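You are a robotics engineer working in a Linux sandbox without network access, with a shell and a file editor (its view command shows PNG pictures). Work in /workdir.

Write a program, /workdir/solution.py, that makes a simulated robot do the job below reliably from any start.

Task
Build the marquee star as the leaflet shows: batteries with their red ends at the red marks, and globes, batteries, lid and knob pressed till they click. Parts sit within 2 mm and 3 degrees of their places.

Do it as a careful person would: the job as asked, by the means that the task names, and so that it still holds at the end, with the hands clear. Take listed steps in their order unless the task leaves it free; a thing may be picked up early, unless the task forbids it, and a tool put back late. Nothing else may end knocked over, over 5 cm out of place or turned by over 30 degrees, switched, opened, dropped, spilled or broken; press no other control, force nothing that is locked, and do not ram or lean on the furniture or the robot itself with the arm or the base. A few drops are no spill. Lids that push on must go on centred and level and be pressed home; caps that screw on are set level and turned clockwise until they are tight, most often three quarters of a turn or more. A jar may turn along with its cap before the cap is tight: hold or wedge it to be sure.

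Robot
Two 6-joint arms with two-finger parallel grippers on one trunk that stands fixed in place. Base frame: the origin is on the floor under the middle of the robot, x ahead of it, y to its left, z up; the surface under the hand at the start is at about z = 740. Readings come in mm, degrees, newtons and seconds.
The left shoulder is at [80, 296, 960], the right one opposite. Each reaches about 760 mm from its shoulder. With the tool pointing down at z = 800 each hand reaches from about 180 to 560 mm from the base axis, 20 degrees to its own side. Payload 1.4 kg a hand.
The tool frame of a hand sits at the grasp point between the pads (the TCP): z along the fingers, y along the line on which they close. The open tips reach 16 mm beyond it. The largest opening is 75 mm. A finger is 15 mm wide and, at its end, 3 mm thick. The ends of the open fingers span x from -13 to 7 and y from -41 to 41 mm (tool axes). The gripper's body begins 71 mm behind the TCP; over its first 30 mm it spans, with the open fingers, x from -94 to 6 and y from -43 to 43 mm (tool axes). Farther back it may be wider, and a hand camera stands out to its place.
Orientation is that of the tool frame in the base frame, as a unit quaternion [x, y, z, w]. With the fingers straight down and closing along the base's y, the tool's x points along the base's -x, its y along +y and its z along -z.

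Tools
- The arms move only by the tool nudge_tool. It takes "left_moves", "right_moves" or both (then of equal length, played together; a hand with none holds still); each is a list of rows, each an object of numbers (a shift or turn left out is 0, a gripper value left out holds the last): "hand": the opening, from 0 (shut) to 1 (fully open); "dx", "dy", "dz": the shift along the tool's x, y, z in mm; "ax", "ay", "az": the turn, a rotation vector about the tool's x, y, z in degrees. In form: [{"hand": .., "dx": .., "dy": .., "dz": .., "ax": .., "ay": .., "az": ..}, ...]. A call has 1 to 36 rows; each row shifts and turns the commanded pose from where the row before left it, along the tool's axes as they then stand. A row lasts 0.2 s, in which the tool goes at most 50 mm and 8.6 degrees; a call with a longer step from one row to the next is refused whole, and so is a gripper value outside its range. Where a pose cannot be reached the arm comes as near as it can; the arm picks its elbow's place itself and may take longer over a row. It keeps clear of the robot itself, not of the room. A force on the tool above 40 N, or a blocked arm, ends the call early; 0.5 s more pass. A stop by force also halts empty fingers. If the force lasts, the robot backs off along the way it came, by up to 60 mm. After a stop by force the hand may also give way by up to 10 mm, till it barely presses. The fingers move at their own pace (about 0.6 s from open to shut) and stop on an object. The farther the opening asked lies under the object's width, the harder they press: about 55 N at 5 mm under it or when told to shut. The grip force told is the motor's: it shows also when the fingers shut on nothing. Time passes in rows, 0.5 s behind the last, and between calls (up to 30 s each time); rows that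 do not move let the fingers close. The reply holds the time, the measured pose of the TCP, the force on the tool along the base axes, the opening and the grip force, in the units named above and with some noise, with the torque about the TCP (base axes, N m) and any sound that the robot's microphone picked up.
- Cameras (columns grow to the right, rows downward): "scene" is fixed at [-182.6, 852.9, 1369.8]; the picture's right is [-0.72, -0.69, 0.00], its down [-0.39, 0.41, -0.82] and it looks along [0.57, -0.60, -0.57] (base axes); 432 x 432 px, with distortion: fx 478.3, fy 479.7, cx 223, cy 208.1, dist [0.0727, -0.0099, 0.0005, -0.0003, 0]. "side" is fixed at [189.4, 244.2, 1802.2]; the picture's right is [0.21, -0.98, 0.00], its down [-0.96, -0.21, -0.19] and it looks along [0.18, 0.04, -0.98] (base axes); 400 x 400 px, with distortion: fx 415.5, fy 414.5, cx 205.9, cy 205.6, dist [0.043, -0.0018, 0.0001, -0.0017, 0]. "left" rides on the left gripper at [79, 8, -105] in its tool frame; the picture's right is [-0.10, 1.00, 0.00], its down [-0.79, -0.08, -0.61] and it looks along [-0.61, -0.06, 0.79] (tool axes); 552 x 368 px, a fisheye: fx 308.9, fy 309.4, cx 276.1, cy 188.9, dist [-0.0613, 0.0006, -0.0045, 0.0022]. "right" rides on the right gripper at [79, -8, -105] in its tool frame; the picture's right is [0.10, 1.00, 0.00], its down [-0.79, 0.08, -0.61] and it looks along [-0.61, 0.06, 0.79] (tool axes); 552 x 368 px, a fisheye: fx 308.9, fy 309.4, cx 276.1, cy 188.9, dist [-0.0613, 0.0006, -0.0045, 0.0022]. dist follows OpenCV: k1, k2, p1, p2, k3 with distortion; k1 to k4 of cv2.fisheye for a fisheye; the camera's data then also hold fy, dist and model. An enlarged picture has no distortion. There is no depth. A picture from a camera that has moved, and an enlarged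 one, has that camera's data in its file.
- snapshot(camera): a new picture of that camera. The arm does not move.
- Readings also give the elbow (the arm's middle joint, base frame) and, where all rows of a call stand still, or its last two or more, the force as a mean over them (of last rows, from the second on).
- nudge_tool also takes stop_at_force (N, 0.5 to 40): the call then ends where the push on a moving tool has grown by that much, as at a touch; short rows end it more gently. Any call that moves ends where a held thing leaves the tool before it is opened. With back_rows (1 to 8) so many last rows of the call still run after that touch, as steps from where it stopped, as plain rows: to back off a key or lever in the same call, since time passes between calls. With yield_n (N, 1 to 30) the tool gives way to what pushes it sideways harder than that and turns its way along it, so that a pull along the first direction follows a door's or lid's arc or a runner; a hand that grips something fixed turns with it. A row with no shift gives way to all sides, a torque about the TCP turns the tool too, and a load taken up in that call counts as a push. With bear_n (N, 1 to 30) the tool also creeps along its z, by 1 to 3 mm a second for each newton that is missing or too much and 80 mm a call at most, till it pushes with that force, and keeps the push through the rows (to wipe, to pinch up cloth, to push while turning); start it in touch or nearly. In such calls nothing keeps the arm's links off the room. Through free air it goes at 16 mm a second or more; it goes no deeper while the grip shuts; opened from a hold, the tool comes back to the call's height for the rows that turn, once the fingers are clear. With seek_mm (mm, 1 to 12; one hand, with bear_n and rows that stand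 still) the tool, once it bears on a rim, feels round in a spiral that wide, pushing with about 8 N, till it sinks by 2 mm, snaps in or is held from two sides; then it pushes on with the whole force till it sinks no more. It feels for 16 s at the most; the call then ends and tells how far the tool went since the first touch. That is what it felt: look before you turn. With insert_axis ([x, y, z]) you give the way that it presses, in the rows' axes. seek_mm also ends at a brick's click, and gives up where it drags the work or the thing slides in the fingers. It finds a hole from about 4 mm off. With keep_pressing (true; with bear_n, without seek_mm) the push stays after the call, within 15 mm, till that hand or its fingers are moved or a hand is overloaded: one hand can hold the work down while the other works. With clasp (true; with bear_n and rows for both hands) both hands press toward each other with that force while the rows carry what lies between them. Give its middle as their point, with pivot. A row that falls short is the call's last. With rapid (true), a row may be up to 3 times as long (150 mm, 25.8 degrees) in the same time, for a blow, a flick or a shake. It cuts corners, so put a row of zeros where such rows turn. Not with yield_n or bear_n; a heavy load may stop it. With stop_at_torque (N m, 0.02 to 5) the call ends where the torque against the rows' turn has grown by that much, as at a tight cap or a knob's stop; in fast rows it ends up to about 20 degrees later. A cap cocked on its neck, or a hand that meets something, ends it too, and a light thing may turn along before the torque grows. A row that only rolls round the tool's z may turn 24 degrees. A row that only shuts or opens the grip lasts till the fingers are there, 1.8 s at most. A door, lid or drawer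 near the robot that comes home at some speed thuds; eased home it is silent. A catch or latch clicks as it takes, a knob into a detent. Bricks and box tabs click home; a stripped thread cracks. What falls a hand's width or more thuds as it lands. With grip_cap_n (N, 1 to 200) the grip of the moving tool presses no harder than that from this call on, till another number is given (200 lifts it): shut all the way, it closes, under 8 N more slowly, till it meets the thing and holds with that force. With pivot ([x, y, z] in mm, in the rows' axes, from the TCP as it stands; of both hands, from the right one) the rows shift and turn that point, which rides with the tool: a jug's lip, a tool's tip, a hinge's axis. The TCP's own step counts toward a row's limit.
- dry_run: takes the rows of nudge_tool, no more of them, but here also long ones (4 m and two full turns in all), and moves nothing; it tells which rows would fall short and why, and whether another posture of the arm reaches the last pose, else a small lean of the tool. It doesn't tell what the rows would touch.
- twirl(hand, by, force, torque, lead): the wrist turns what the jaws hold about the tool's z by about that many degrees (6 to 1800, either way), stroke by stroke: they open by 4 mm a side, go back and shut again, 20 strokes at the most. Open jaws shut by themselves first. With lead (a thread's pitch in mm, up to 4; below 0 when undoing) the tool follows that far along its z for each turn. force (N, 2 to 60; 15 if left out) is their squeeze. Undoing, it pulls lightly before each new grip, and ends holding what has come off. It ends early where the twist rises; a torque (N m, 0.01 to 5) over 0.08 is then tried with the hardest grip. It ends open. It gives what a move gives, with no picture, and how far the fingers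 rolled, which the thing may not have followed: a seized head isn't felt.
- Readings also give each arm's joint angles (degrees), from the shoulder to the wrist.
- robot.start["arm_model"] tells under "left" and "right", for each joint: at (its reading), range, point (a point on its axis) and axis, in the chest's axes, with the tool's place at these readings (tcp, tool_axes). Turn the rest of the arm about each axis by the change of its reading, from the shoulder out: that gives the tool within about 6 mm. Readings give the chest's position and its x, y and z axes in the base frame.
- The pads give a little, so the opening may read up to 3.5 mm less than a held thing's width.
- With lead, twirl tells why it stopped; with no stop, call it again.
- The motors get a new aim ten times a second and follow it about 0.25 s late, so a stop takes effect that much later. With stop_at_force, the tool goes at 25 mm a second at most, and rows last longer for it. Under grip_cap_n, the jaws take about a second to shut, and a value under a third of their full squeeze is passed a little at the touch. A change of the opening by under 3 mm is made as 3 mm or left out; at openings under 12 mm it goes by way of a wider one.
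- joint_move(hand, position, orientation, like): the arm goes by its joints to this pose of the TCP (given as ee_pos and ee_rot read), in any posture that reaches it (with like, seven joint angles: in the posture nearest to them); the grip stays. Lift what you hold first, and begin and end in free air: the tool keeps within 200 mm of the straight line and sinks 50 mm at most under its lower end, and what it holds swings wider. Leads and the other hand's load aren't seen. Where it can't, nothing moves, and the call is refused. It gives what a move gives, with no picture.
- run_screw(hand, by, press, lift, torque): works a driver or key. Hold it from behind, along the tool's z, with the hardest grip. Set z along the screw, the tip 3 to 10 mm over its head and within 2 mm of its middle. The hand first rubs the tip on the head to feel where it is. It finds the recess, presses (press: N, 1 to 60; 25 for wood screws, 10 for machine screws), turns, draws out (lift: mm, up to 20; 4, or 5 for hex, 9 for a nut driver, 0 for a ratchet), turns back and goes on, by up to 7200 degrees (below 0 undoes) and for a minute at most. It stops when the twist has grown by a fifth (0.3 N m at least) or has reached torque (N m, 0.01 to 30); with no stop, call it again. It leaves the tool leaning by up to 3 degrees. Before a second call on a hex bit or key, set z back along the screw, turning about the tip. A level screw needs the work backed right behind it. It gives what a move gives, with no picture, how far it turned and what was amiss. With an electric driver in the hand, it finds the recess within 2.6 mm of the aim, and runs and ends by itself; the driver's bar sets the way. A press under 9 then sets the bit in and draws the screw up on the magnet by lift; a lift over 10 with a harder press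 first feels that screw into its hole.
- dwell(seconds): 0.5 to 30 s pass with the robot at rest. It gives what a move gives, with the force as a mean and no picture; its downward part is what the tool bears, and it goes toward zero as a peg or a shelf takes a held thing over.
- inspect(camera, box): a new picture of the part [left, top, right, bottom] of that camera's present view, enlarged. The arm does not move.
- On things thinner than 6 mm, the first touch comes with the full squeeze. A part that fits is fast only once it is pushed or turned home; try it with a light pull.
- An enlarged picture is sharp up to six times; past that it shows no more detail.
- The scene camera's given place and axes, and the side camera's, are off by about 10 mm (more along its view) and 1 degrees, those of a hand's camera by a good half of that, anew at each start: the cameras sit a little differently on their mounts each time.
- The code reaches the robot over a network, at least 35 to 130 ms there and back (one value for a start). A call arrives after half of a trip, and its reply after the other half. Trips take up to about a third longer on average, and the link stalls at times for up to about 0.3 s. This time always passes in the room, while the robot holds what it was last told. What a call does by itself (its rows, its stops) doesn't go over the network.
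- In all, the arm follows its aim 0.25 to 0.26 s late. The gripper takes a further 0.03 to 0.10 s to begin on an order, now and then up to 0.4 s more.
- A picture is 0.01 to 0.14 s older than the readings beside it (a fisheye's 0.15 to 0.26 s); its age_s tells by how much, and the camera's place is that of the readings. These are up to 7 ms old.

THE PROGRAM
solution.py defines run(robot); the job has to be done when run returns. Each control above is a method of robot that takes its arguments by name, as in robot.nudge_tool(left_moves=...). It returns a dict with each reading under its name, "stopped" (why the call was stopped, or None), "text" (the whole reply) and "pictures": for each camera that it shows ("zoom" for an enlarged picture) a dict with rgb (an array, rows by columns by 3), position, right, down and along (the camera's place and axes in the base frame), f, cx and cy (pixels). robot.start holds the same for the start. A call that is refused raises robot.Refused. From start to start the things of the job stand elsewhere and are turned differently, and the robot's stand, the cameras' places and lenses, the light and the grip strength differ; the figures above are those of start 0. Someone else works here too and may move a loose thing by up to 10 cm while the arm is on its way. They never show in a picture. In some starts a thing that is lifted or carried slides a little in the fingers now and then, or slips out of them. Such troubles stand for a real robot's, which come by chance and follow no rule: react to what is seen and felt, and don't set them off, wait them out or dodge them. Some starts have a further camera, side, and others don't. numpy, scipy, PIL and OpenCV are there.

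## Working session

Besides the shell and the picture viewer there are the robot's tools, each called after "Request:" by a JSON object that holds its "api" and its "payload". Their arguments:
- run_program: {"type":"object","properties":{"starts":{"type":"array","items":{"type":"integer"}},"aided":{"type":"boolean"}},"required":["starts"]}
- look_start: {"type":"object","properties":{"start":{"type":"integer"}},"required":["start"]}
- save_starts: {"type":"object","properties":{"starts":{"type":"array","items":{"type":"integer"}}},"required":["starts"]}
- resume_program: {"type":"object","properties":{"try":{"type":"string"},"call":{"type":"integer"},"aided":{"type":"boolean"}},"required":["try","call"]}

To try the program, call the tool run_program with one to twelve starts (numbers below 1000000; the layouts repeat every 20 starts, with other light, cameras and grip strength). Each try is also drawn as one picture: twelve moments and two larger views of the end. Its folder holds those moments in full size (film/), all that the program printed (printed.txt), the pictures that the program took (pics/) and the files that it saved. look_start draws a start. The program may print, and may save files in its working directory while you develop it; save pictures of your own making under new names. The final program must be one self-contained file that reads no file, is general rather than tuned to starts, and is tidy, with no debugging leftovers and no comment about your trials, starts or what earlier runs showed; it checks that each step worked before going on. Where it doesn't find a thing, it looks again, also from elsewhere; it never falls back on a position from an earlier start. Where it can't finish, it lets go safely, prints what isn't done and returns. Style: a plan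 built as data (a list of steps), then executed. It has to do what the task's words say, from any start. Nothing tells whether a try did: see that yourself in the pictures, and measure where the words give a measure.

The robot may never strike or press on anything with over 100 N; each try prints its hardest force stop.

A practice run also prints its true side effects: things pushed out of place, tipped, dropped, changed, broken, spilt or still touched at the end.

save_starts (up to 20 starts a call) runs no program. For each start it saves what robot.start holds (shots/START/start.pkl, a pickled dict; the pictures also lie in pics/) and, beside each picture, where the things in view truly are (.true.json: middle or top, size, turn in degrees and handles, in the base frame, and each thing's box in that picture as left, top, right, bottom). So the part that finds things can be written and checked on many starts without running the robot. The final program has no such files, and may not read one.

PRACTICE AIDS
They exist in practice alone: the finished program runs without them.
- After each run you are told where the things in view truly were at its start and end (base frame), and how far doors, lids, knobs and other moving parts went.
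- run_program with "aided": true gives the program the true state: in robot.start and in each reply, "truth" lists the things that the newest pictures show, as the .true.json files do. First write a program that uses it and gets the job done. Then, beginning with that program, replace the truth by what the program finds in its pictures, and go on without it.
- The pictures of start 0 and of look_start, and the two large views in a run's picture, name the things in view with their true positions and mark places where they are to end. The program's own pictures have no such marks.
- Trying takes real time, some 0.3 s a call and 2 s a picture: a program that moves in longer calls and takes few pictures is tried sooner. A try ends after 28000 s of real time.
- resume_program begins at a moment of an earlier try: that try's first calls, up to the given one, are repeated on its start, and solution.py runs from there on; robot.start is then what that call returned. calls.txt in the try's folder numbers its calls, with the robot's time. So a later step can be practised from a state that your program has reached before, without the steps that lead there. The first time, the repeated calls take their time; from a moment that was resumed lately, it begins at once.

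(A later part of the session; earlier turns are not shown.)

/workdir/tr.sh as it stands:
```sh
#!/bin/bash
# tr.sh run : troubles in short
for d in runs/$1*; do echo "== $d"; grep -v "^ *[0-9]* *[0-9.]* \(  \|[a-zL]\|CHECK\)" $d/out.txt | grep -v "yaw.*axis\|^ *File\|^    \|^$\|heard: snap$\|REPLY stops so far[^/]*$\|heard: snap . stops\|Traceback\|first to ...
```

Request:
{"api": "run_program", "payload": {"starts": [425,445,405,465,517,537,523,533,524,509], "aided": true}}

```text
start 425: the program ran to its end; ended at 1195 s after 501 calls; force stops 0; side effects: none; picture: runs/041_start425/film.png
truly, at the start (base frame, mm): star backboard middle [353.0, 127.0, 751.0], turned -89.0 degrees; glitter liner middle [380.0, 448.0, 775.0], turned -87.0 degrees; star rim middle [381.0, 448.0, 759.0], turned -87.0 degrees; white globe middle [482.0, -61.0, 759.0], turned -147.0 degrees; pink globe middle [561.0, -174.0, 752.0], turned 2.0 degrees; white globe middle [512.0, -393.0, 752.0], turned 83.0 degrees; white globe middle [404.0, -137.0, 758.0], turned -161.0 degrees; pink globe middle [446.0, -203.0, 758.0], turned 99.0 degrees; battery middle [296.0, -85.0, 760.0], turned -90.0 degrees; battery middle [340.0, -85.0, 760.0], turned -90.0 degrees; battery middle [384.0, -85.0, 760.0], turned -90.0 degrees; battery lid middle [317.0, -200.0, 755.0], turned -90.0 degrees; dimmer knob middle [381.0, -243.0, 754.0], turned -116.0 degrees; globe tray middle [395.0, -145.0, 749.0], turned -90.0 degrees; marquee leaflet middle [693.0, 136.0, 873.0], turned -98.0 degrees
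truly, at the end (base frame, mm): star backboard middle [352.0, 126.0, 751.0], turned -88.0 degrees; glitter liner middle [370.0, 122.0, 760.0], turned 128.0 degrees; star rim middle [382.0, 118.0, 758.0], turned -160.0 degrees; white globe middle [335.0, 94.0, 769.0], turned 50.0 degrees; pink globe middle [396.0, 76.0, 769.0], turned 107.0 degrees; white globe middle [333.0, 158.0, 769.0], turned -168.0 degrees; white globe middle [432.0, 129.0, 769.0], turned -140.0 degrees; pink globe middle [393.0, 179.0, 769.0], turned 100.0 degrees; battery middle [250.0, 137.0, 754.0], turned -88.0 degrees; battery middle [232.0, 136.0, 754.0], turned -88.0 degrees; battery middle [269.0, 138.0, 754.0], turned -89.0 degrees; battery lid middle [251.0, 137.0, 765.0], turned -89.0 degrees; dimmer knob middle [253.0, 77.0, 759.0], turned 97.0 degrees; star tray middle [376.0, 447.0, 753.0], turned -87.0 degrees; folded teal t-shirt middle [582.0, -507.0, 771.0], turned -89.0 degrees
all steps done

start 445: the program ran to its end; ended at 1208 s after 522 calls; force stops 0; side effects: none; picture: runs/041_start445/film.png
truly, at the start (base frame, mm): star backboard middle [353.0, 127.0, 751.0], turned -89.0 degrees; glitter liner middle [380.0, 448.0, 775.0], turned -87.0 degrees; star rim middle [381.0, 448.0, 759.0], turned -87.0 degrees; white globe middle [482.0, -61.0, 759.0], turned -147.0 degrees; pink globe middle [561.0, -174.0, 752.0], turned 2.0 degrees; white globe middle [512.0, -393.0, 752.0], turned 83.0 degrees; white globe middle [404.0, -137.0, 758.0], turned -161.0 degrees; pink globe middle [446.0, -203.0, 758.0], turned 99.0 degrees; battery middle [296.0, -85.0, 760.0], turned -90.0 degrees; battery middle [340.0, -85.0, 760.0], turned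 -90.0 degrees; battery middle [384.0, -85.0, 760.0], turned -90.0 degrees; battery lid middle [317.0, -200.0, 755.0], turned -90.0 degrees; dimmer knob middle [381.0, -243.0, 754.0], turned -116.0 degrees; globe tray middle [395.0, -145.0, 749.0], turned -90.0 degrees; marquee leaflet middle [693.0, 136.0, 873.0], turned -98.0 degrees; star tray middle [376.0, 447.0, 753.0], turned -87.0 degrees
truly, at the end (base frame, mm): star backboard middle [353.0, 126.0, 751.0], turned -88.0 degrees; glitter liner middle [387.0, 128.0, 760.0], turned -88.0 degrees; star rim middle [381.0, 137.0, 758.0], turned -16.0 degrees; white globe middle [432.0, 129.0, 769.0], turned 39.0 degrees; pink globe middle [397.0, 76.0, 769.0], turned 90.0 degrees; white globe middle [336.0, 94.0, 769.0], turned 162.0 degrees; white globe middle [334.0, 158.0, 769.0], turned 173.0 degrees; pink globe middle [393.0, 179.0, 769.0], turned 161.0 degrees; battery middle [251.0, 137.0, 754.0], turned -88.0 degrees; battery middle [269.0, 138.0, 754.0], turned -88.0 degrees; battery middle [233.0, 137.0, 754.0], turned -89.0 degrees; battery lid middle [251.0, 137.0, 765.0], turned -89.0 degrees; dimmer knob middle [253.0, 77.0, 759.0], turned -103.0 degrees; star tray middle [376.0, 447.0, 753.0], turned -87.0 degrees; folded teal t-shirt middle [580.0, -506.0, 771.0], turned -88.0 degrees
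all steps done

start 405: the program ran to its end; ended at 1274 s after 516 calls; force stops 0; side effects: none; picture: runs/041_start405/film.png
truly, at the start (base frame, mm): star backboard middle [353.0, 127.0, 751.0], turned -89.0 degrees; glitter liner middle [380.0, 448.0, 775.0], turned -87.0 degrees; star rim middle [381.0, 448.0, 759.0], turned -87.0 degrees; white globe middle [482.0, -61.0, 759.0], turned -147.0 degrees; pink globe middle [561.0, -174.0, 752.0], turned 2.0 degrees; white globe middle [512.0, -393.0, 752.0], turned 83.0 degrees; white globe middle [404.0, -137.0, 758.0], turned -161.0 degrees; pink globe middle [446.0, -203.0, 758.0], turned 99.0 degrees; battery middle [296.0, -85.0, 760.0], turned -90.0 degrees; battery middle [340.0, -85.0, 760.0], turned -90.0 degrees; battery middle [384.0, -85.0, 760.0], turned -90.0 degrees; battery lid middle [317.0, -200.0, 755.0], turned -90.0 degrees; dimmer knob middle [381.0, -243.0, 754.0], turned -116.0 degrees; globe tray middle [395.0, -145.0, 749.0], turned -90.0 degrees; marquee leaflet middle [693.0, 136.0, 873.0], turned -98.0 degrees; star tray middle [376.0, 447.0, 753.0], turned -87.0 degrees
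truly, at the end (base frame, mm): star backboard middle [353.0, 127.0, 751.0], turned -89.0 degrees; glitter liner middle [388.0, 128.0, 760.0], turned -89.0 degrees; star rim middle [370.0, 134.0, 758.0], turned 55.0 degrees; white globe middle [335.0, 95.0, 769.0], turned 121.0 degrees; pink globe middle [396.0, 76.0, 769.0], turned 99.0 degrees; white globe middle [334.0, 158.0, 769.0], turned 89.0 degrees; white globe middle [432.0, 128.0, 769.0], turned 26.0 degrees; pink globe middle [394.0, 179.0, 769.0], turned 174.0 degrees; battery middle [251.0, 139.0, 754.0], turned -89.0 degrees; battery middle [269.0, 139.0, 754.0], turned -89.0 degrees; battery middle [233.0, 139.0, 754.0], turned -89.0 degrees; battery lid middle [251.0, 139.0, 765.0], turned -89.0 degrees; dimmer knob middle [252.0, 79.0, 759.0], turned -114.0 degrees; star tray middle [376.0, 447.0, 753.0], turned -87.0 degrees; folded teal t-shirt middle [581.0, -507.0, 771.0], turned -88.0 degrees
all steps done

start 465: the program ran to its end; ended at 1219 s after 503 calls; force stops 0; side effects: none; picture: runs/041_start465/film.png
truly, at the start (base frame, mm): star backboard middle [353.0, 127.0, 751.0], turned -89.0 degrees; glitter liner middle [380.0, 448.0, 775.0], turned -87.0 degrees; star rim middle [381.0, 448.0, 759.0], turned -87.0 degrees; white globe middle [482.0, -61.0, 759.0], turned -147.0 degrees; pink globe middle [562.0, -174.0, 752.0], turned 2.0 degrees; white globe middle [512.0, -393.0, 752.0], turned 83.0 degrees; white globe middle [404.0, -137.0, 758.0], turned -161.0 degrees; pink globe middle [446.0, -203.0, 758.0], turned 99.0 degrees; battery middle [296.0, -85.0, 760.0], turned -90.0 degrees; battery middle [340.0, -85.0, 760.0], turned -90.0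 degrees; battery middle [384.0, -85.0, 760.0], turned -90.0 degrees; battery lid middle [317.0, -200.0, 755.0], turned -90.0 degrees; dimmer knob middle [381.0, -243.0, 754.0], turned -116.0 degrees; globe tray middle [395.0, -145.0, 749.0], turned -90.0 degrees; star tray middle [376.0, 447.0, 753.0], turned -87.0 degrees; marquee leaflet middle [693.0, 136.0, 873.0], turned -98.0 degrees
truly, at the end (base frame, mm): star backboard middle [354.0, 126.0, 751.0], turned -88.0 degrees; glitter liner middle [389.0, 127.0, 760.0], turned -88.0 degrees; star rim middle [382.0, 136.0, 758.0], turned -16.0 degrees; white globe middle [433.0, 129.0, 769.0], turned -36.0 degrees; pink globe middle [398.0, 76.0, 769.0], turned -157.0 degrees; white globe middle [337.0, 94.0, 769.0], turned 144.0 degrees; white globe middle [335.0, 158.0, 769.0], turned -13.0 degrees; pink globe middle [395.0, 179.0, 769.0], turned 27.0 degrees; battery middle [252.0, 137.0, 754.0], turned -88.0 degrees; battery middle [270.0, 138.0, 754.0], turned -88.0 degrees; battery middle [234.0, 137.0, 754.0], turned -88.0 degrees; battery lid middle [252.0, 137.0, 765.0], turned -89.0 degrees; dimmer knob middle [254.0, 77.0, 759.0], turned -101.0 degrees; star tray middle [376.0, 447.0, 753.0], turned -87.0 degrees; folded teal t-shirt middle [581.0, -506.0, 771.0], turned -89.0 degrees
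all steps done

start 517: the program ran to its end; ended at 1210 s after 523 calls; force stops 0; side effects: none; picture: runs/041_start517/film.png
truly, at the start (base frame, mm): star backboard middle [321.0, 223.0, 751.0], turned -94.0 degrees; glitter liner middle [315.0, 501.0, 775.0], turned -88.0 degrees; star rim middle [316.0, 501.0, 759.0], turned -88.0 degrees; white globe middle [462.0, 69.0, 758.0], turned 72.0 degrees; pink globe middle [513.0, -47.0, 752.0], turned -155.0 degrees; white globe middle [533.0, -120.0, 752.0], turned 121.0 degrees; white globe middle [397.0, 16.0, 758.0], turned 93.0 degrees; pink globe middle [392.0, -37.0, 758.0], turned 77.0 degrees; battery middle [246.0, 15.0, 760.0], turned -90.0 degrees; battery middle [290.0, 15.0, 760.0], turned -90.0 degrees; battery middle [334.0, 15.0, 760.0], turned -90.0 degrees; battery lid middle [257.0, -94.0, 755.0], turned 101.0 degrees; dimmer knob middle [323.0, -104.0, 754.0], turned 51.0 degrees; globe tray middle [345.0, -45.0, 749.0], turned -90.0 degrees; star tray middle [311.0, 501.0, 753.0], turned -88.0 degrees; marquee leaflet middle [632.0, 245.0, 873.0], turned -95.0 degrees
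truly, at the end (base frame, mm): star backboard middle [343.0, 222.0, 751.0], turned -94.0 degrees; glitter liner middle [361.0, 227.0, 760.0], turned 50.0 degrees; star rim middle [371.0, 210.0, 758.0], turned -167.0 degrees; white globe middle [322.0, 192.0, 769.0], turned 85.0 degrees; pink globe middle [381.0, 168.0, 769.0], turned 139.0 degrees; white globe middle [422.0, 216.0, 769.0], turned -114.0 degrees; white globe middle [327.0, 255.0, 769.0], turned -175.0 degrees; pink globe middle [389.0, 270.0, 769.0], turned 76.0 degrees; battery middle [243.0, 244.0, 754.0], turned -94.0 degrees; battery middle [225.0, 245.0, 754.0], turned -94.0 degrees; battery middle [261.0, 243.0, 754.0], turned -94.0 degrees; battery lid middle [243.0, 244.0, 765.0], turned 86.0 degrees; dimmer knob middle [238.0, 184.0, 759.0], turned -54.0 degrees; star tray middle [311.0, 501.0, 753.0], turned -88.0 degrees; folded teal t-shirt middle [530.0, -405.0, 771.0], turned -89.0 degrees; folded teal t-shirt middle [540.0, -401.0, 750.0], turned -91.0 degrees
all steps done

start 537: the program ran to its end; ended at 1152 s after 492 calls; force stops 0; side effects: none; picture: runs/041_start537/film.png
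truly, at the start (base frame, mm): star backboard middle [320.0, 223.0, 751.0], turned -94.0 degrees; glitter liner middle [315.0, 502.0, 775.0], turned -88.0 degrees; star rim middle [316.0, 502.0, 759.0], turned -88.0 degrees; white globe middle [462.0, 69.0, 758.0], turned 72.0 degrees; pink globe middle [513.0, -46.0, 752.0], turned -155.0 degrees; white globe middle [533.0, -120.0, 752.0], turned 121.0 degrees; white globe middle [397.0, 16.0, 758.0], turned 93.0 degrees; pink globe middle [392.0, -37.0, 758.0], turned 77.0 degrees; battery middle [246.0, 15.0, 760.0], turned -90.0 degrees; battery middle [290.0, 15.0, 760.0], turned -90.0 degrees; battery middle [334.0, 15.0, 760.0], turned -90.0 degrees; battery lid middle [257.0, -94.0, 755.0], turned 101.0 degrees; dimmer knob middle [323.0, -104.0, 754.0], turned 51.0 degrees; globe tray middle [345.0, -45.0, 749.0], turned -90.0 degrees; star tray middle [311.0, 501.0, 753.0], turned -88.0 degrees; marquee leaflet middle [632.0, 246.0, 873.0], turned -95.0 degrees
truly, at the end (base frame, mm): star backboard middle [346.0, 223.0, 751.0], turned -95.0 degrees; glitter liner middle [373.0, 211.0, 760.0], turned -168.0 degrees; star rim middle [375.0, 229.0, 758.0], turned -23.0 degrees; white globe middle [325.0, 193.0, 769.0], turned 163.0 degrees; pink globe middle [393.0, 270.0, 769.0], turned -156.0 degrees; white globe middle [425.0, 215.0, 769.0], turned -36.0 degrees; white globe middle [331.0, 256.0, 769.0], turned 133.0 degrees; pink globe middle [383.0, 168.0, 769.0], turned -128.0 degrees; battery middle [228.0, 248.0, 755.0], turned -96.0 degrees; battery middle [246.0, 246.0, 754.0], turned -96.0 degrees; battery middle [264.0, 245.0, 754.0], turned -96.0 degrees; battery lid middle [246.0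, 246.0, 765.0], turned 85.0 degrees; dimmer knob middle [240.0, 187.0, 759.0], turned -55.0 degrees; star tray middle [311.0, 501.0, 753.0], turned -88.0 degrees; folded teal t-shirt middle [530.0, -404.0, 771.0], turned -89.0 degrees; folded teal t-shirt middle [540.0, -400.0, 750.0], turned -91.0 degrees
all steps done

start 523: the program ran to its end; ended at 1299 s after 516 calls; force stops 0; side effects: none; picture: runs/041_start523/film.png
truly, at the start (base frame, mm): star backboard middle [468.0, 95.0, 751.0], turned -90.0 degrees; glitter liner middle [477.0, 374.0, 781.0], turned -77.0 degrees; star rim middle [489.0, 380.0, 759.0], turned -124.0 degrees; white globe middle [608.0, -108.0, 758.0], turned 151.0 degrees; pink globe middle [589.0, -163.0, 758.0], turned 88.0 degrees; white globe middle [565.0, -358.0, 753.0], turned -13.0 degrees; white globe middle [553.0, -105.0, 758.0], turned 138.0 degrees; pink globe middle [528.0, -205.0, 758.0], turned -132.0 degrees; battery middle [396.0, -135.0, 760.0], turned -90.0 degrees; battery middle [440.0, -135.0, 760.0], turned -90.0 degrees; battery middle [484.0, -135.0, 760.0], turned -90.0 degrees; battery lid middle [404.0, -233.0, 755.0], turned 14.0 degrees; dimmer knob middle [472.0, -222.0, 754.0], turned 98.0 degrees; globe tray middle [495.0, -195.0, 749.0], turned -90.0 degrees; star tray middle [474.0, 374.0, 753.0], turned -82.0 degrees
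truly, at the end (base frame, mm): star backboard middle [469.0, 96.0, 751.0], turned -91.0 degrees; glitter liner middle [497.0, 87.0, 760.0], turned -163.0 degrees; star rim middle [504.0, 95.0, 758.0], turned -91.0 degrees; white globe middle [450.0, 64.0, 769.0], turned 52.0 degrees; pink globe middle [510.0, 44.0, 769.0], turned 142.0 degrees; white globe middle [548.0, 95.0, 769.0], turned 41.0 degrees; white globe middle [451.0, 128.0, 769.0], turned 180.0 degrees; pink globe middle [512.0, 147.0, 769.0], turned 45.0 degrees; battery middle [367.0, 111.0, 754.0], turned -90.0 degrees; battery middle [349.0, 111.0, 754.0], turned -90.0 degrees; battery middle [385.0, 111.0, 754.0], turned -90.0 degrees; battery lid middle [368.0, 111.0, 765.0], turned 89.0 degrees; dimmer knob middle [367.0, 51.0, 759.0], turned 71.0 degrees; star tray middle [474.0, 374.0, 753.0], turned -82.0 degrees
all steps done

start 533: the program ran to its end; ended at 1225 s after 506 calls; force stops 0; side effects: none; picture: runs/041_start533/film.png
truly, at the start (base frame, mm): star backboard middle [355.0, 201.0, 751.0], turned -89.0 degrees; glitter liner middle [365.0, 452.0, 781.0], turned -104.0 degrees; star rim middle [371.0, 510.0, 759.0], turned -11.0 degrees; white globe middle [509.0, -61.0, 758.0], turned -19.0 degrees; pink globe middle [490.0, -105.0, 758.0], turned 151.0 degrees; white globe middle [547.0, -162.0, 752.0], turned -138.0 degrees; white globe middle [438.0, -41.0, 758.0], turned 29.0 degrees; pink globe middle [433.0, -227.0, 758.0], turned 113.0 degrees; battery middle [295.0, -71.0, 760.0], turned -91.0 degrees; battery middle [339.0, -71.0, 760.0], turned -91.0 degrees; battery middle [383.0, -72.0, 760.0], turned -91.0 degrees; battery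 lid middle [314.0, -186.0, 755.0], turned -91.0 degrees; dimmer knob middle [381.0, -196.0, 754.0], turned 37.0 degrees; folded teal t-shirt middle [580.0, -454.0, 771.0], turned -89.0 degrees; folded teal t-shirt middle [590.0, -450.0, 750.0], turned -91.0 degrees; globe tray middle [393.0, -132.0, 749.0], turned -91.0 degrees
truly, at the end (base frame, mm): star backboard middle [354.0, 201.0, 751.0], turned -89.0 degrees; glitter liner middle [372.0, 207.0, 760.0], turned 55.0 degrees; star rim middle [383.0, 211.0, 758.0], turned -17.0 degrees; white globe middle [335.0, 232.0, 769.0], turned -129.0 degrees; pink globe middle [397.0, 150.0, 769.0], turned 24.0 degrees; white globe middle [337.0, 168.0, 769.0], turned -45.0 degrees; white globe middle [434.0, 202.0, 769.0], turned -72.0 degrees; pink globe middle [395.0, 253.0, 769.0], turned 61.0 degrees; battery middle [252.0, 212.0, 754.0], turned -88.0 degrees; battery middle [270.0, 213.0, 754.0], turned -89.0 degrees; battery middle [234.0, 212.0, 754.0], turned -89.0 degrees; battery lid middle [252.0, 212.0, 765.0], turned -89.0 degrees; dimmer knob middle [254.0, 152.0, 759.0], turned 35.0 degrees; star tray middle [361.0, 481.0, 753.0], turned -89.0 degrees; folded teal t-shirt middle [580.0, -454.0, 771.0], turned -89.0 degrees; folded teal t-shirt middle [590.0, -450.0, 750.0], turned -91.0 degrees
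all steps done

start 524: the program ran to its end; ended at 1010 s after 422 calls; force stops 0; side effects: none; picture: runs/041_start524/film.png
truly, at the start (base frame, mm): star backboard middle [446.0, 240.0, 751.0], turned -90.0 degrees; glitter liner middle [436.0, 532.0, 775.0], turned -101.0 degrees; star rim middle [436.0, 532.0, 759.0], turned -101.0 degrees; white globe middle [492.0, 0.0, 758.0], turned -103.0 degrees; pink globe middle [547.0, -9.0, 758.0], turned -163.0 degrees; white globe middle [535.0, -163.0, 758.0], turned 102.0 degrees; white globe middle [471.0, -38.0, 761.0], turned -88.0 degrees; pink globe middle [473.0, -108.0, 761.0], turned -88.0 degrees; battery middle [331.0, -17.0, 760.0], turned -88.0 degrees; battery middle [375.0, -15.0, 760.0], turned -88.0 degrees; battery middle [419.0, -14.0, 760.0], turned -88.0 degrees; battery lid middle [355.0, -131.0, 755.0], turned -88.0 degrees; dimmer knob middle [450.0, -151.0, 754.0], turned -88.0 degrees; globe tray middle [432.0, -74.0, 749.0], turned -88.0 degrees
truly, at the end (base frame, mm): star backboard middle [447.0, 241.0, 751.0], turned -90.0 degrees; glitter liner middle [464.0, 246.0, 760.0], turned 54.0 degrees; star rim middle [482.0, 241.0, 758.0], turned -90.0 degrees; white globe middle [429.0, 273.0, 769.0], turned -112.0 degrees; pink globe middle [489.0, 189.0, 769.0], turned 135.0 degrees; white globe middle [429.0, 209.0, 769.0], turned -41.0 degrees; white globe middle [527.0, 241.0, 769.0], turned -142.0 degrees; pink globe middle [489.0, 292.0, 769.0], turned -65.0 degrees; battery middle [363.0, 255.0, 754.0], turned -90.0 degrees; battery middle [346.0, 255.0, 754.0], turned -90.0 degrees; battery middle [328.0, 255.0, 754.0], turned -91.0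 degrees; battery lid middle [346.0, 255.0, 765.0], turned -90.0 degrees; dimmer knob middle [346.0, 195.0, 759.0], turned -17.0 degrees; star tray middle [431.0, 533.0, 753.0], turned -101.0 degrees
all steps done

start 509: the program ran to its end; ended at 1080 s after 464 calls; force stops 0; side effects: none; picture: runs/041_start509/film.png
truly, at the start (base frame, mm): star backboard middle [367.0, 160.0, 751.0], turned -95.0 degrees; glitter liner middle [388.0, 444.0, 775.0], turned -81.0 degrees; star rim middle [388.0, 444.0, 759.0], turned -81.0 degrees; white globe middle [463.0, -26.0, 758.0], turned -92.0 degrees; pink globe middle [482.0, -98.0, 758.0], turned 84.0 degrees; white globe middle [464.0, -182.0, 758.0], turned -29.0 degrees; white globe middle [438.0, -99.0, 761.0], turned -89.0 degrees; pink globe middle [434.0, -225.0, 758.0], turned -7.0 degrees; battery middle [299.0, -75.0, 760.0], turned -89.0 degrees; battery middle [343.0, -75.0, 760.0], turned -89.0 degrees; battery middle [387.0, -74.0, 760.0], turned -89.0 degrees; battery lid middle [313.0, -166.0, 755.0], turned -54.0 degrees; dimmer knob middle [394.0, -131.0, 754.0], turned 86.0 degrees; globe tray middle [398.0, -134.0, 749.0], turned -89.0 degrees; star tray middle [383.0, 443.0, 753.0], turned -81.0 degrees; marquee leaflet middle [692.0, 136.0, 873.0], turned -90.0 degrees
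truly, at the end (base frame, mm): star backboard middle [367.0, 159.0, 751.0], turned -95.0 degrees; glitter liner middle [403.0, 156.0, 760.0], turned -95.0 degrees; star rim middle [395.0, 147.0, 758.0], turned -166.0 degrees; white globe middle [347.0, 129.0, 769.0], turned -123.0 degrees; pink globe middle [405.0, 104.0, 769.0], turned -44.0 degrees; white globe middle [352.0, 192.0, 769.0], turned -58.0 degrees; white globe middle [447.0, 153.0, 769.0], turned -139.0 degrees; pink globe middle [414.0, 207.0, 769.0], turned 77.0 degrees; battery middle [267.0, 181.0, 754.0], turned -94.0 degrees; battery middle [285.0, 180.0, 754.0], turned -94.0 degrees; battery middle [250.0, 183.0, 754.0], turned -94.0 degrees; battery lid middle [268.0, 181.0, 765.0], turned 85.0 degrees; dimmer knob middle [263.0, 122.0, 759.0], turned 60.0 degrees; star tray middle [383.0, 443.0, 753.0], turned -81.0 degrees; folded teal t-shirt middle [580.0, -505.0, 771.0], turned -89.0 degrees; folded teal t-shirt middle [590.0, -501.0, 750.0], turned -91.0 degrees
all steps done
```

```bash
cd /workdir && ./tr.sh 041 150; cat chk038.py | head -40
```

```text
== runs/041_start405
D0@114|D1@137|white globe at the top: the white globe is not where it was|D2@202|D3@235|D4@271|D5@313| 320  819.5 REPLY stopped in row 10 (right hand): the held thing left the tool; the commanded pose is now the measured one|white globe at the lower right: stopped in row 10 (right hand): the held thing left the tool; the commanded pose is now the measured one|D6@376|D7@400|D8@428|D9@474|D10@494|D11@514|real 1970.0957231521606 cpu 213.357721137|
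== runs/041_start425
D0@137|D1@158|D2@193|D3@240|D4@276|white globe at the lower left: the white globe is not where it was|D5@334|D6@369|D7@392|upper battery: the battery sits awkwardly in the hand|D8@438|D9@462|D10@480|D11@499|real 1855.4577956199646 cpu 171.109405101|
== runs/041_start445
D0@134|D1@155|D2@190|D3@243|D4@282|D5@318|D6@379|D7@403|D8@438|D9@482|D10@501|D11@520|real 1877.1428735256195 cpu 164.301021309|
== runs/041_start465
D0@124|D1@144|D2@179|D3@231|D4@290|D5@327|D6@368|D7@399|D8@425|D9@464|D10@483|D11@501|real 1996.6447236537933 cpu 184.826170792|
== runs/041_start509
D0@98|D1@118|D2@140|D3@180|D4@256|D5@295|D6@328|D7@352|D8@380|D9@420|D10@442|D11@462|real 1734.3363461494446 cpu 133.403343237|
== runs/041_start517
D0@119|D1@139|D2@179|D3@233|D4@271|D5@317|D6@368|D7@406|D8@433|D9@460|D10@478|D11@521|real 1890.283507347107 cpu 161.55555107|
== runs/041_start523
D0@117|D1@140|D2@193|D3@230|D4@280|D5@328|D6@378|D7@404|D8@436|D9@461|battery lid: the lid is not where it was|D10@483|D11@514|real 2078.3616349697113 cpu 170.59478019|
== runs/041_start524
D0@107|D1@128|D2@151|D3@170|D4@202|D5@255|D6@303|D7@327|D8@352|D9@378|D10@400|D11@420|real 1690.7808420658112 cpu 123.023663369|
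== runs/041_start533
D0@104|D1@131|D2@165|D3@225|D4@273|D5@312|D6@361|D7@386|D8@411|D9@455|D10@475|D11@504|real 1915.112101316452 cpu 145.829472092|
== runs/041_start537
D0@107|D1@127|D2@162|D3@199|D4@250|D5@298|D6@357|D7@395|D8@424|D9@449|D10@472|D11@490|real 1755.0030846595764 cpu 160.175490052|
import numpy as np
# board(x,y,yaw), liner, rim, globes (w,p,w,w,p), batteries, lid, knob
E={
312:((471,265,-93),(500,273,-21),(489,270,51),[(452,234),(511,212),(455,298),(551,261),(516,314)],[(371,284,-92),(388,283,-93),(353,285,-93)],(371,284,-93),(368,224)),
313:((354,201,-89),(383,193,-161),(390,201,-89),[(336,232),(398,150),(337,169),(434,202),(396,253)],[(253,213,-89),(271,213,-89),(235,213,-89)],(253,213,-89),(254,153)),
314:((444,234,-89),(479,235,-89),(462,229,128),[(524,236),(485,286),(427,202),(425,265),(488,184)],[(342,246,-88),(360,246,-88),(324,245,-88)],(342,246,-88),(344,186)),
315:((420,136,-89),(449,145,-17),(449,146,-17),[(403,104),(462,188),(402,167),(500,138),(464,86)],[(319,148,-89),(301,148,-89),(337,149,-89)],(319,148,-89),(320,88)),
316:((327,167,-87),(345,163,129),(344,162,129),[(308,198),(367,221),(310,135),(407,171),(372,118)],[(225,177,-87),(243,177,-88),(207,176,-88)],(225,177,93),(228,117)),
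317:((345,220,-94),(364,225,50),(374,228,-21),[(325,190),(384,166),(424,215),(329,253),(390,269)],[(227,242,-93),(245,241,-93),(263,240,-94)],(245,241,86),(241,181)),
318:((364,196,-86),(381,203,59),(393,188,-158),[(348,163),(410,148),(343,226),(443,202),(402,250)],[(279,203,-86),(262,202,-86),(244,200,-86)],(262,202,-86),(266,142)),
319:((441,68,-86),(458,75,58),(477,71,-86),[(426,35),(480,122),(421,99),(521,74),(487,20)],[(357,76,-86),(339,75,-86),(321,74,-86)],(339,75,-86),(344,15)),
301:((341,159,-98),(357,152,118),(370,165,-26),[(420,148),(375,103),(318,131),(327,193),(390,204)],[(242,188,-98),(260,185,-98),(224,190,-98)],(242,188,-98),(234,128)),
303:((468,95,-91),(496,86,-163),(497,85,-163),[(450,63),(510,43),(548,94),(451,127),(511,146)],[(349,110,-89),(385,109,-90),(367,110,-91)],(367,110,90),(367,50)),
305:((353,127,-89),(388,127,-89),(381,137,-17),[(334,158),(396,76),(335,94),(432,129),(394,179)],[(251,138,-88),(269,139,-89),(233,138,-88)],(251,138,-89),(253,78)),
311:((421,50,-98),(448,37,-170),(437,42,118),[(500,39),(470,95),(399,21),(407,84),(456,-7)],[(305,80,-98),(340,75,-98),(322,77,-97)],(322,77,-98),(314,18)),
}
def R(a): a=np.radians(a); return np.array([[np.cos(a),-np.sin(a)],[np.sin(a),np.cos(a)]])
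w=lambda a,p:(a+p/2)%p-p/2
for s,(B,L,M,G,Bt,Lid,K) in E.items():
    c=np.mean(G,0); Rb=R(B[2])
    loc=lambda p:Rb.T@(np.array(p[:2],float)-c)
    lin=np.array(L[:2])-R(L[2])@[0,9.5]; rim=np.array(M[:2])-R(M[2])@[0,10.2]
    g=[(round(np.hypot(*loc(p)),1),round(np.degrees(np.arctan2(*loc(p)[::-1])))) for p in G]
    print(s,'liner %.1f mm %d deg'%(np.linalg.norm(lin-c),w(L[2]-B[2],72)),'rim %.1f mm %d deg'%(np.linalg.norm(rim-c),w(M[2]-B[2],72)),
      'pink at',sorted([g[1][1],g[4][1]]),'r',min(x[0] for x in g),max(x[0] for x in g),'bat',[tuple(loc(b).round().astype(int).tolist()) for b in sorted(Bt)],[b[2]-B[2] for b in Bt],'lid',loc(Lid).round(),w(Lid[2]-B[2],180),'knob',loc(K).round())
```

```bash
cd /workdir && cp -r dev dev_bak10 && python3 final.py && diff final_v2.py solution.py; cp solution.py final_v3.py
```

```text
2038 lines
undefined set()
unused globals ['run']
unused attrs set()
unused locals scan {'score'}
unused locals corners {'eye'}
598c598
<     return [block((-92, 92), (-112, 112), (0, 42), 'mint')]
---
>     return [block((-97, 97), (-85, 85), (0, 38), 'mint')]
1199c1199,1200
< LOOKALIKES = {TRAY: spun((0, 0, 0), (0, 90)), LEAFLET: np.array([pose([x, 0, 0]) for x in range(-72, 73, 24)])}
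---
> LOOKALIKES = {TRAY: spun((0, 0, 0), (0, 90)), SHIRT: spun((0, 0, 0), (0, 90)),
>               LEAFLET: np.array([pose([x, 0, 0]) for x in range(-72, 73, 24)])}
1274c1275
<     share, length = {SHIRT: (0.38, 2), LEAFLET: (0.7, 1.2), RIM: (0.65, 2), TRAY: (0.85, 2.6),
---
>     share, length = {SHIRT: (0.5, 2), LEAFLET: (0.7, 1.2), RIM: (0.65, 2), TRAY: (0.85, 2.6),
1281a1283,1289
> def shows_red(view, camera, place):
>     """The open battery box has the outline of its lid, but red shows in it."""
>     face = np.mgrid[-28:29:2, -22:23:2, 8:9].reshape(3, -1).T
>     red, green, _ = tone(view.colours(view.project(apply(inv(camera) @ place, face))[None])[0]).T
>     return (red - green > 0.7).mean() > 0.01
> 
> 
1340a1349,1350
>         if solids is LID.solids and shows_red(*shot, fit.place) and self.on_board(fit.place[:3, 3]):
>             fit.share, fit.support = 0.0, -np.inf
1416c1426
<         marks = [t.position for t in self.things if t.kind.small or t.kind is LINER]
---
>         marks = [t.position + 10 * UP for t in self.found(LINER)]
1419,1420c1429,1431
<         return (cast(bodies, unit(middle - camera[:3, 3])[None])[0] >= 0
<                 or min(norm((mark - middle)[:2]) for mark in marks) < 13)
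---
>         line = unit(middle - camera[:3, 3])
>         return (cast(bodies, line[None])[0] >= 0 or any(norm(np.cross(mark - middle, line)) < 13 for mark in marks)
>                 or any(t.kind.small and norm((t.position - middle)[:2]) < 13 for t in rivals))
1598a1610,1620
>     def doubt(self, kinds):
>         """A part that seems to lie on the backboard before its turn may not be there at all."""
>         for part in [part for kind in kinds for part in self.strays(kind)]:
>             self.forget(part)
> 
>     def drop_shirt(self, near=None):
>         """The shirt has no sharp outline, so it may seem to cover a part that only lies beside it."""
>         shirts = [shirt for shirt in self.found(SHIRT) if near is None or norm(shirt.position - near) < 220]
>         self.things = [thing for thing in self.things if thing not in shirts]
>         return bool(shirts)
> 
1653a1676
>             self.drop_shirt()
1922c1945,1946
<             self.forget(part)
---
>             if not self.drop_shirt(part.position):
>                 self.forget(part)
1948a1973
>                 self.doubt([kind for kind in PARTS if all(kind is not step.kind for step in steps)])
```

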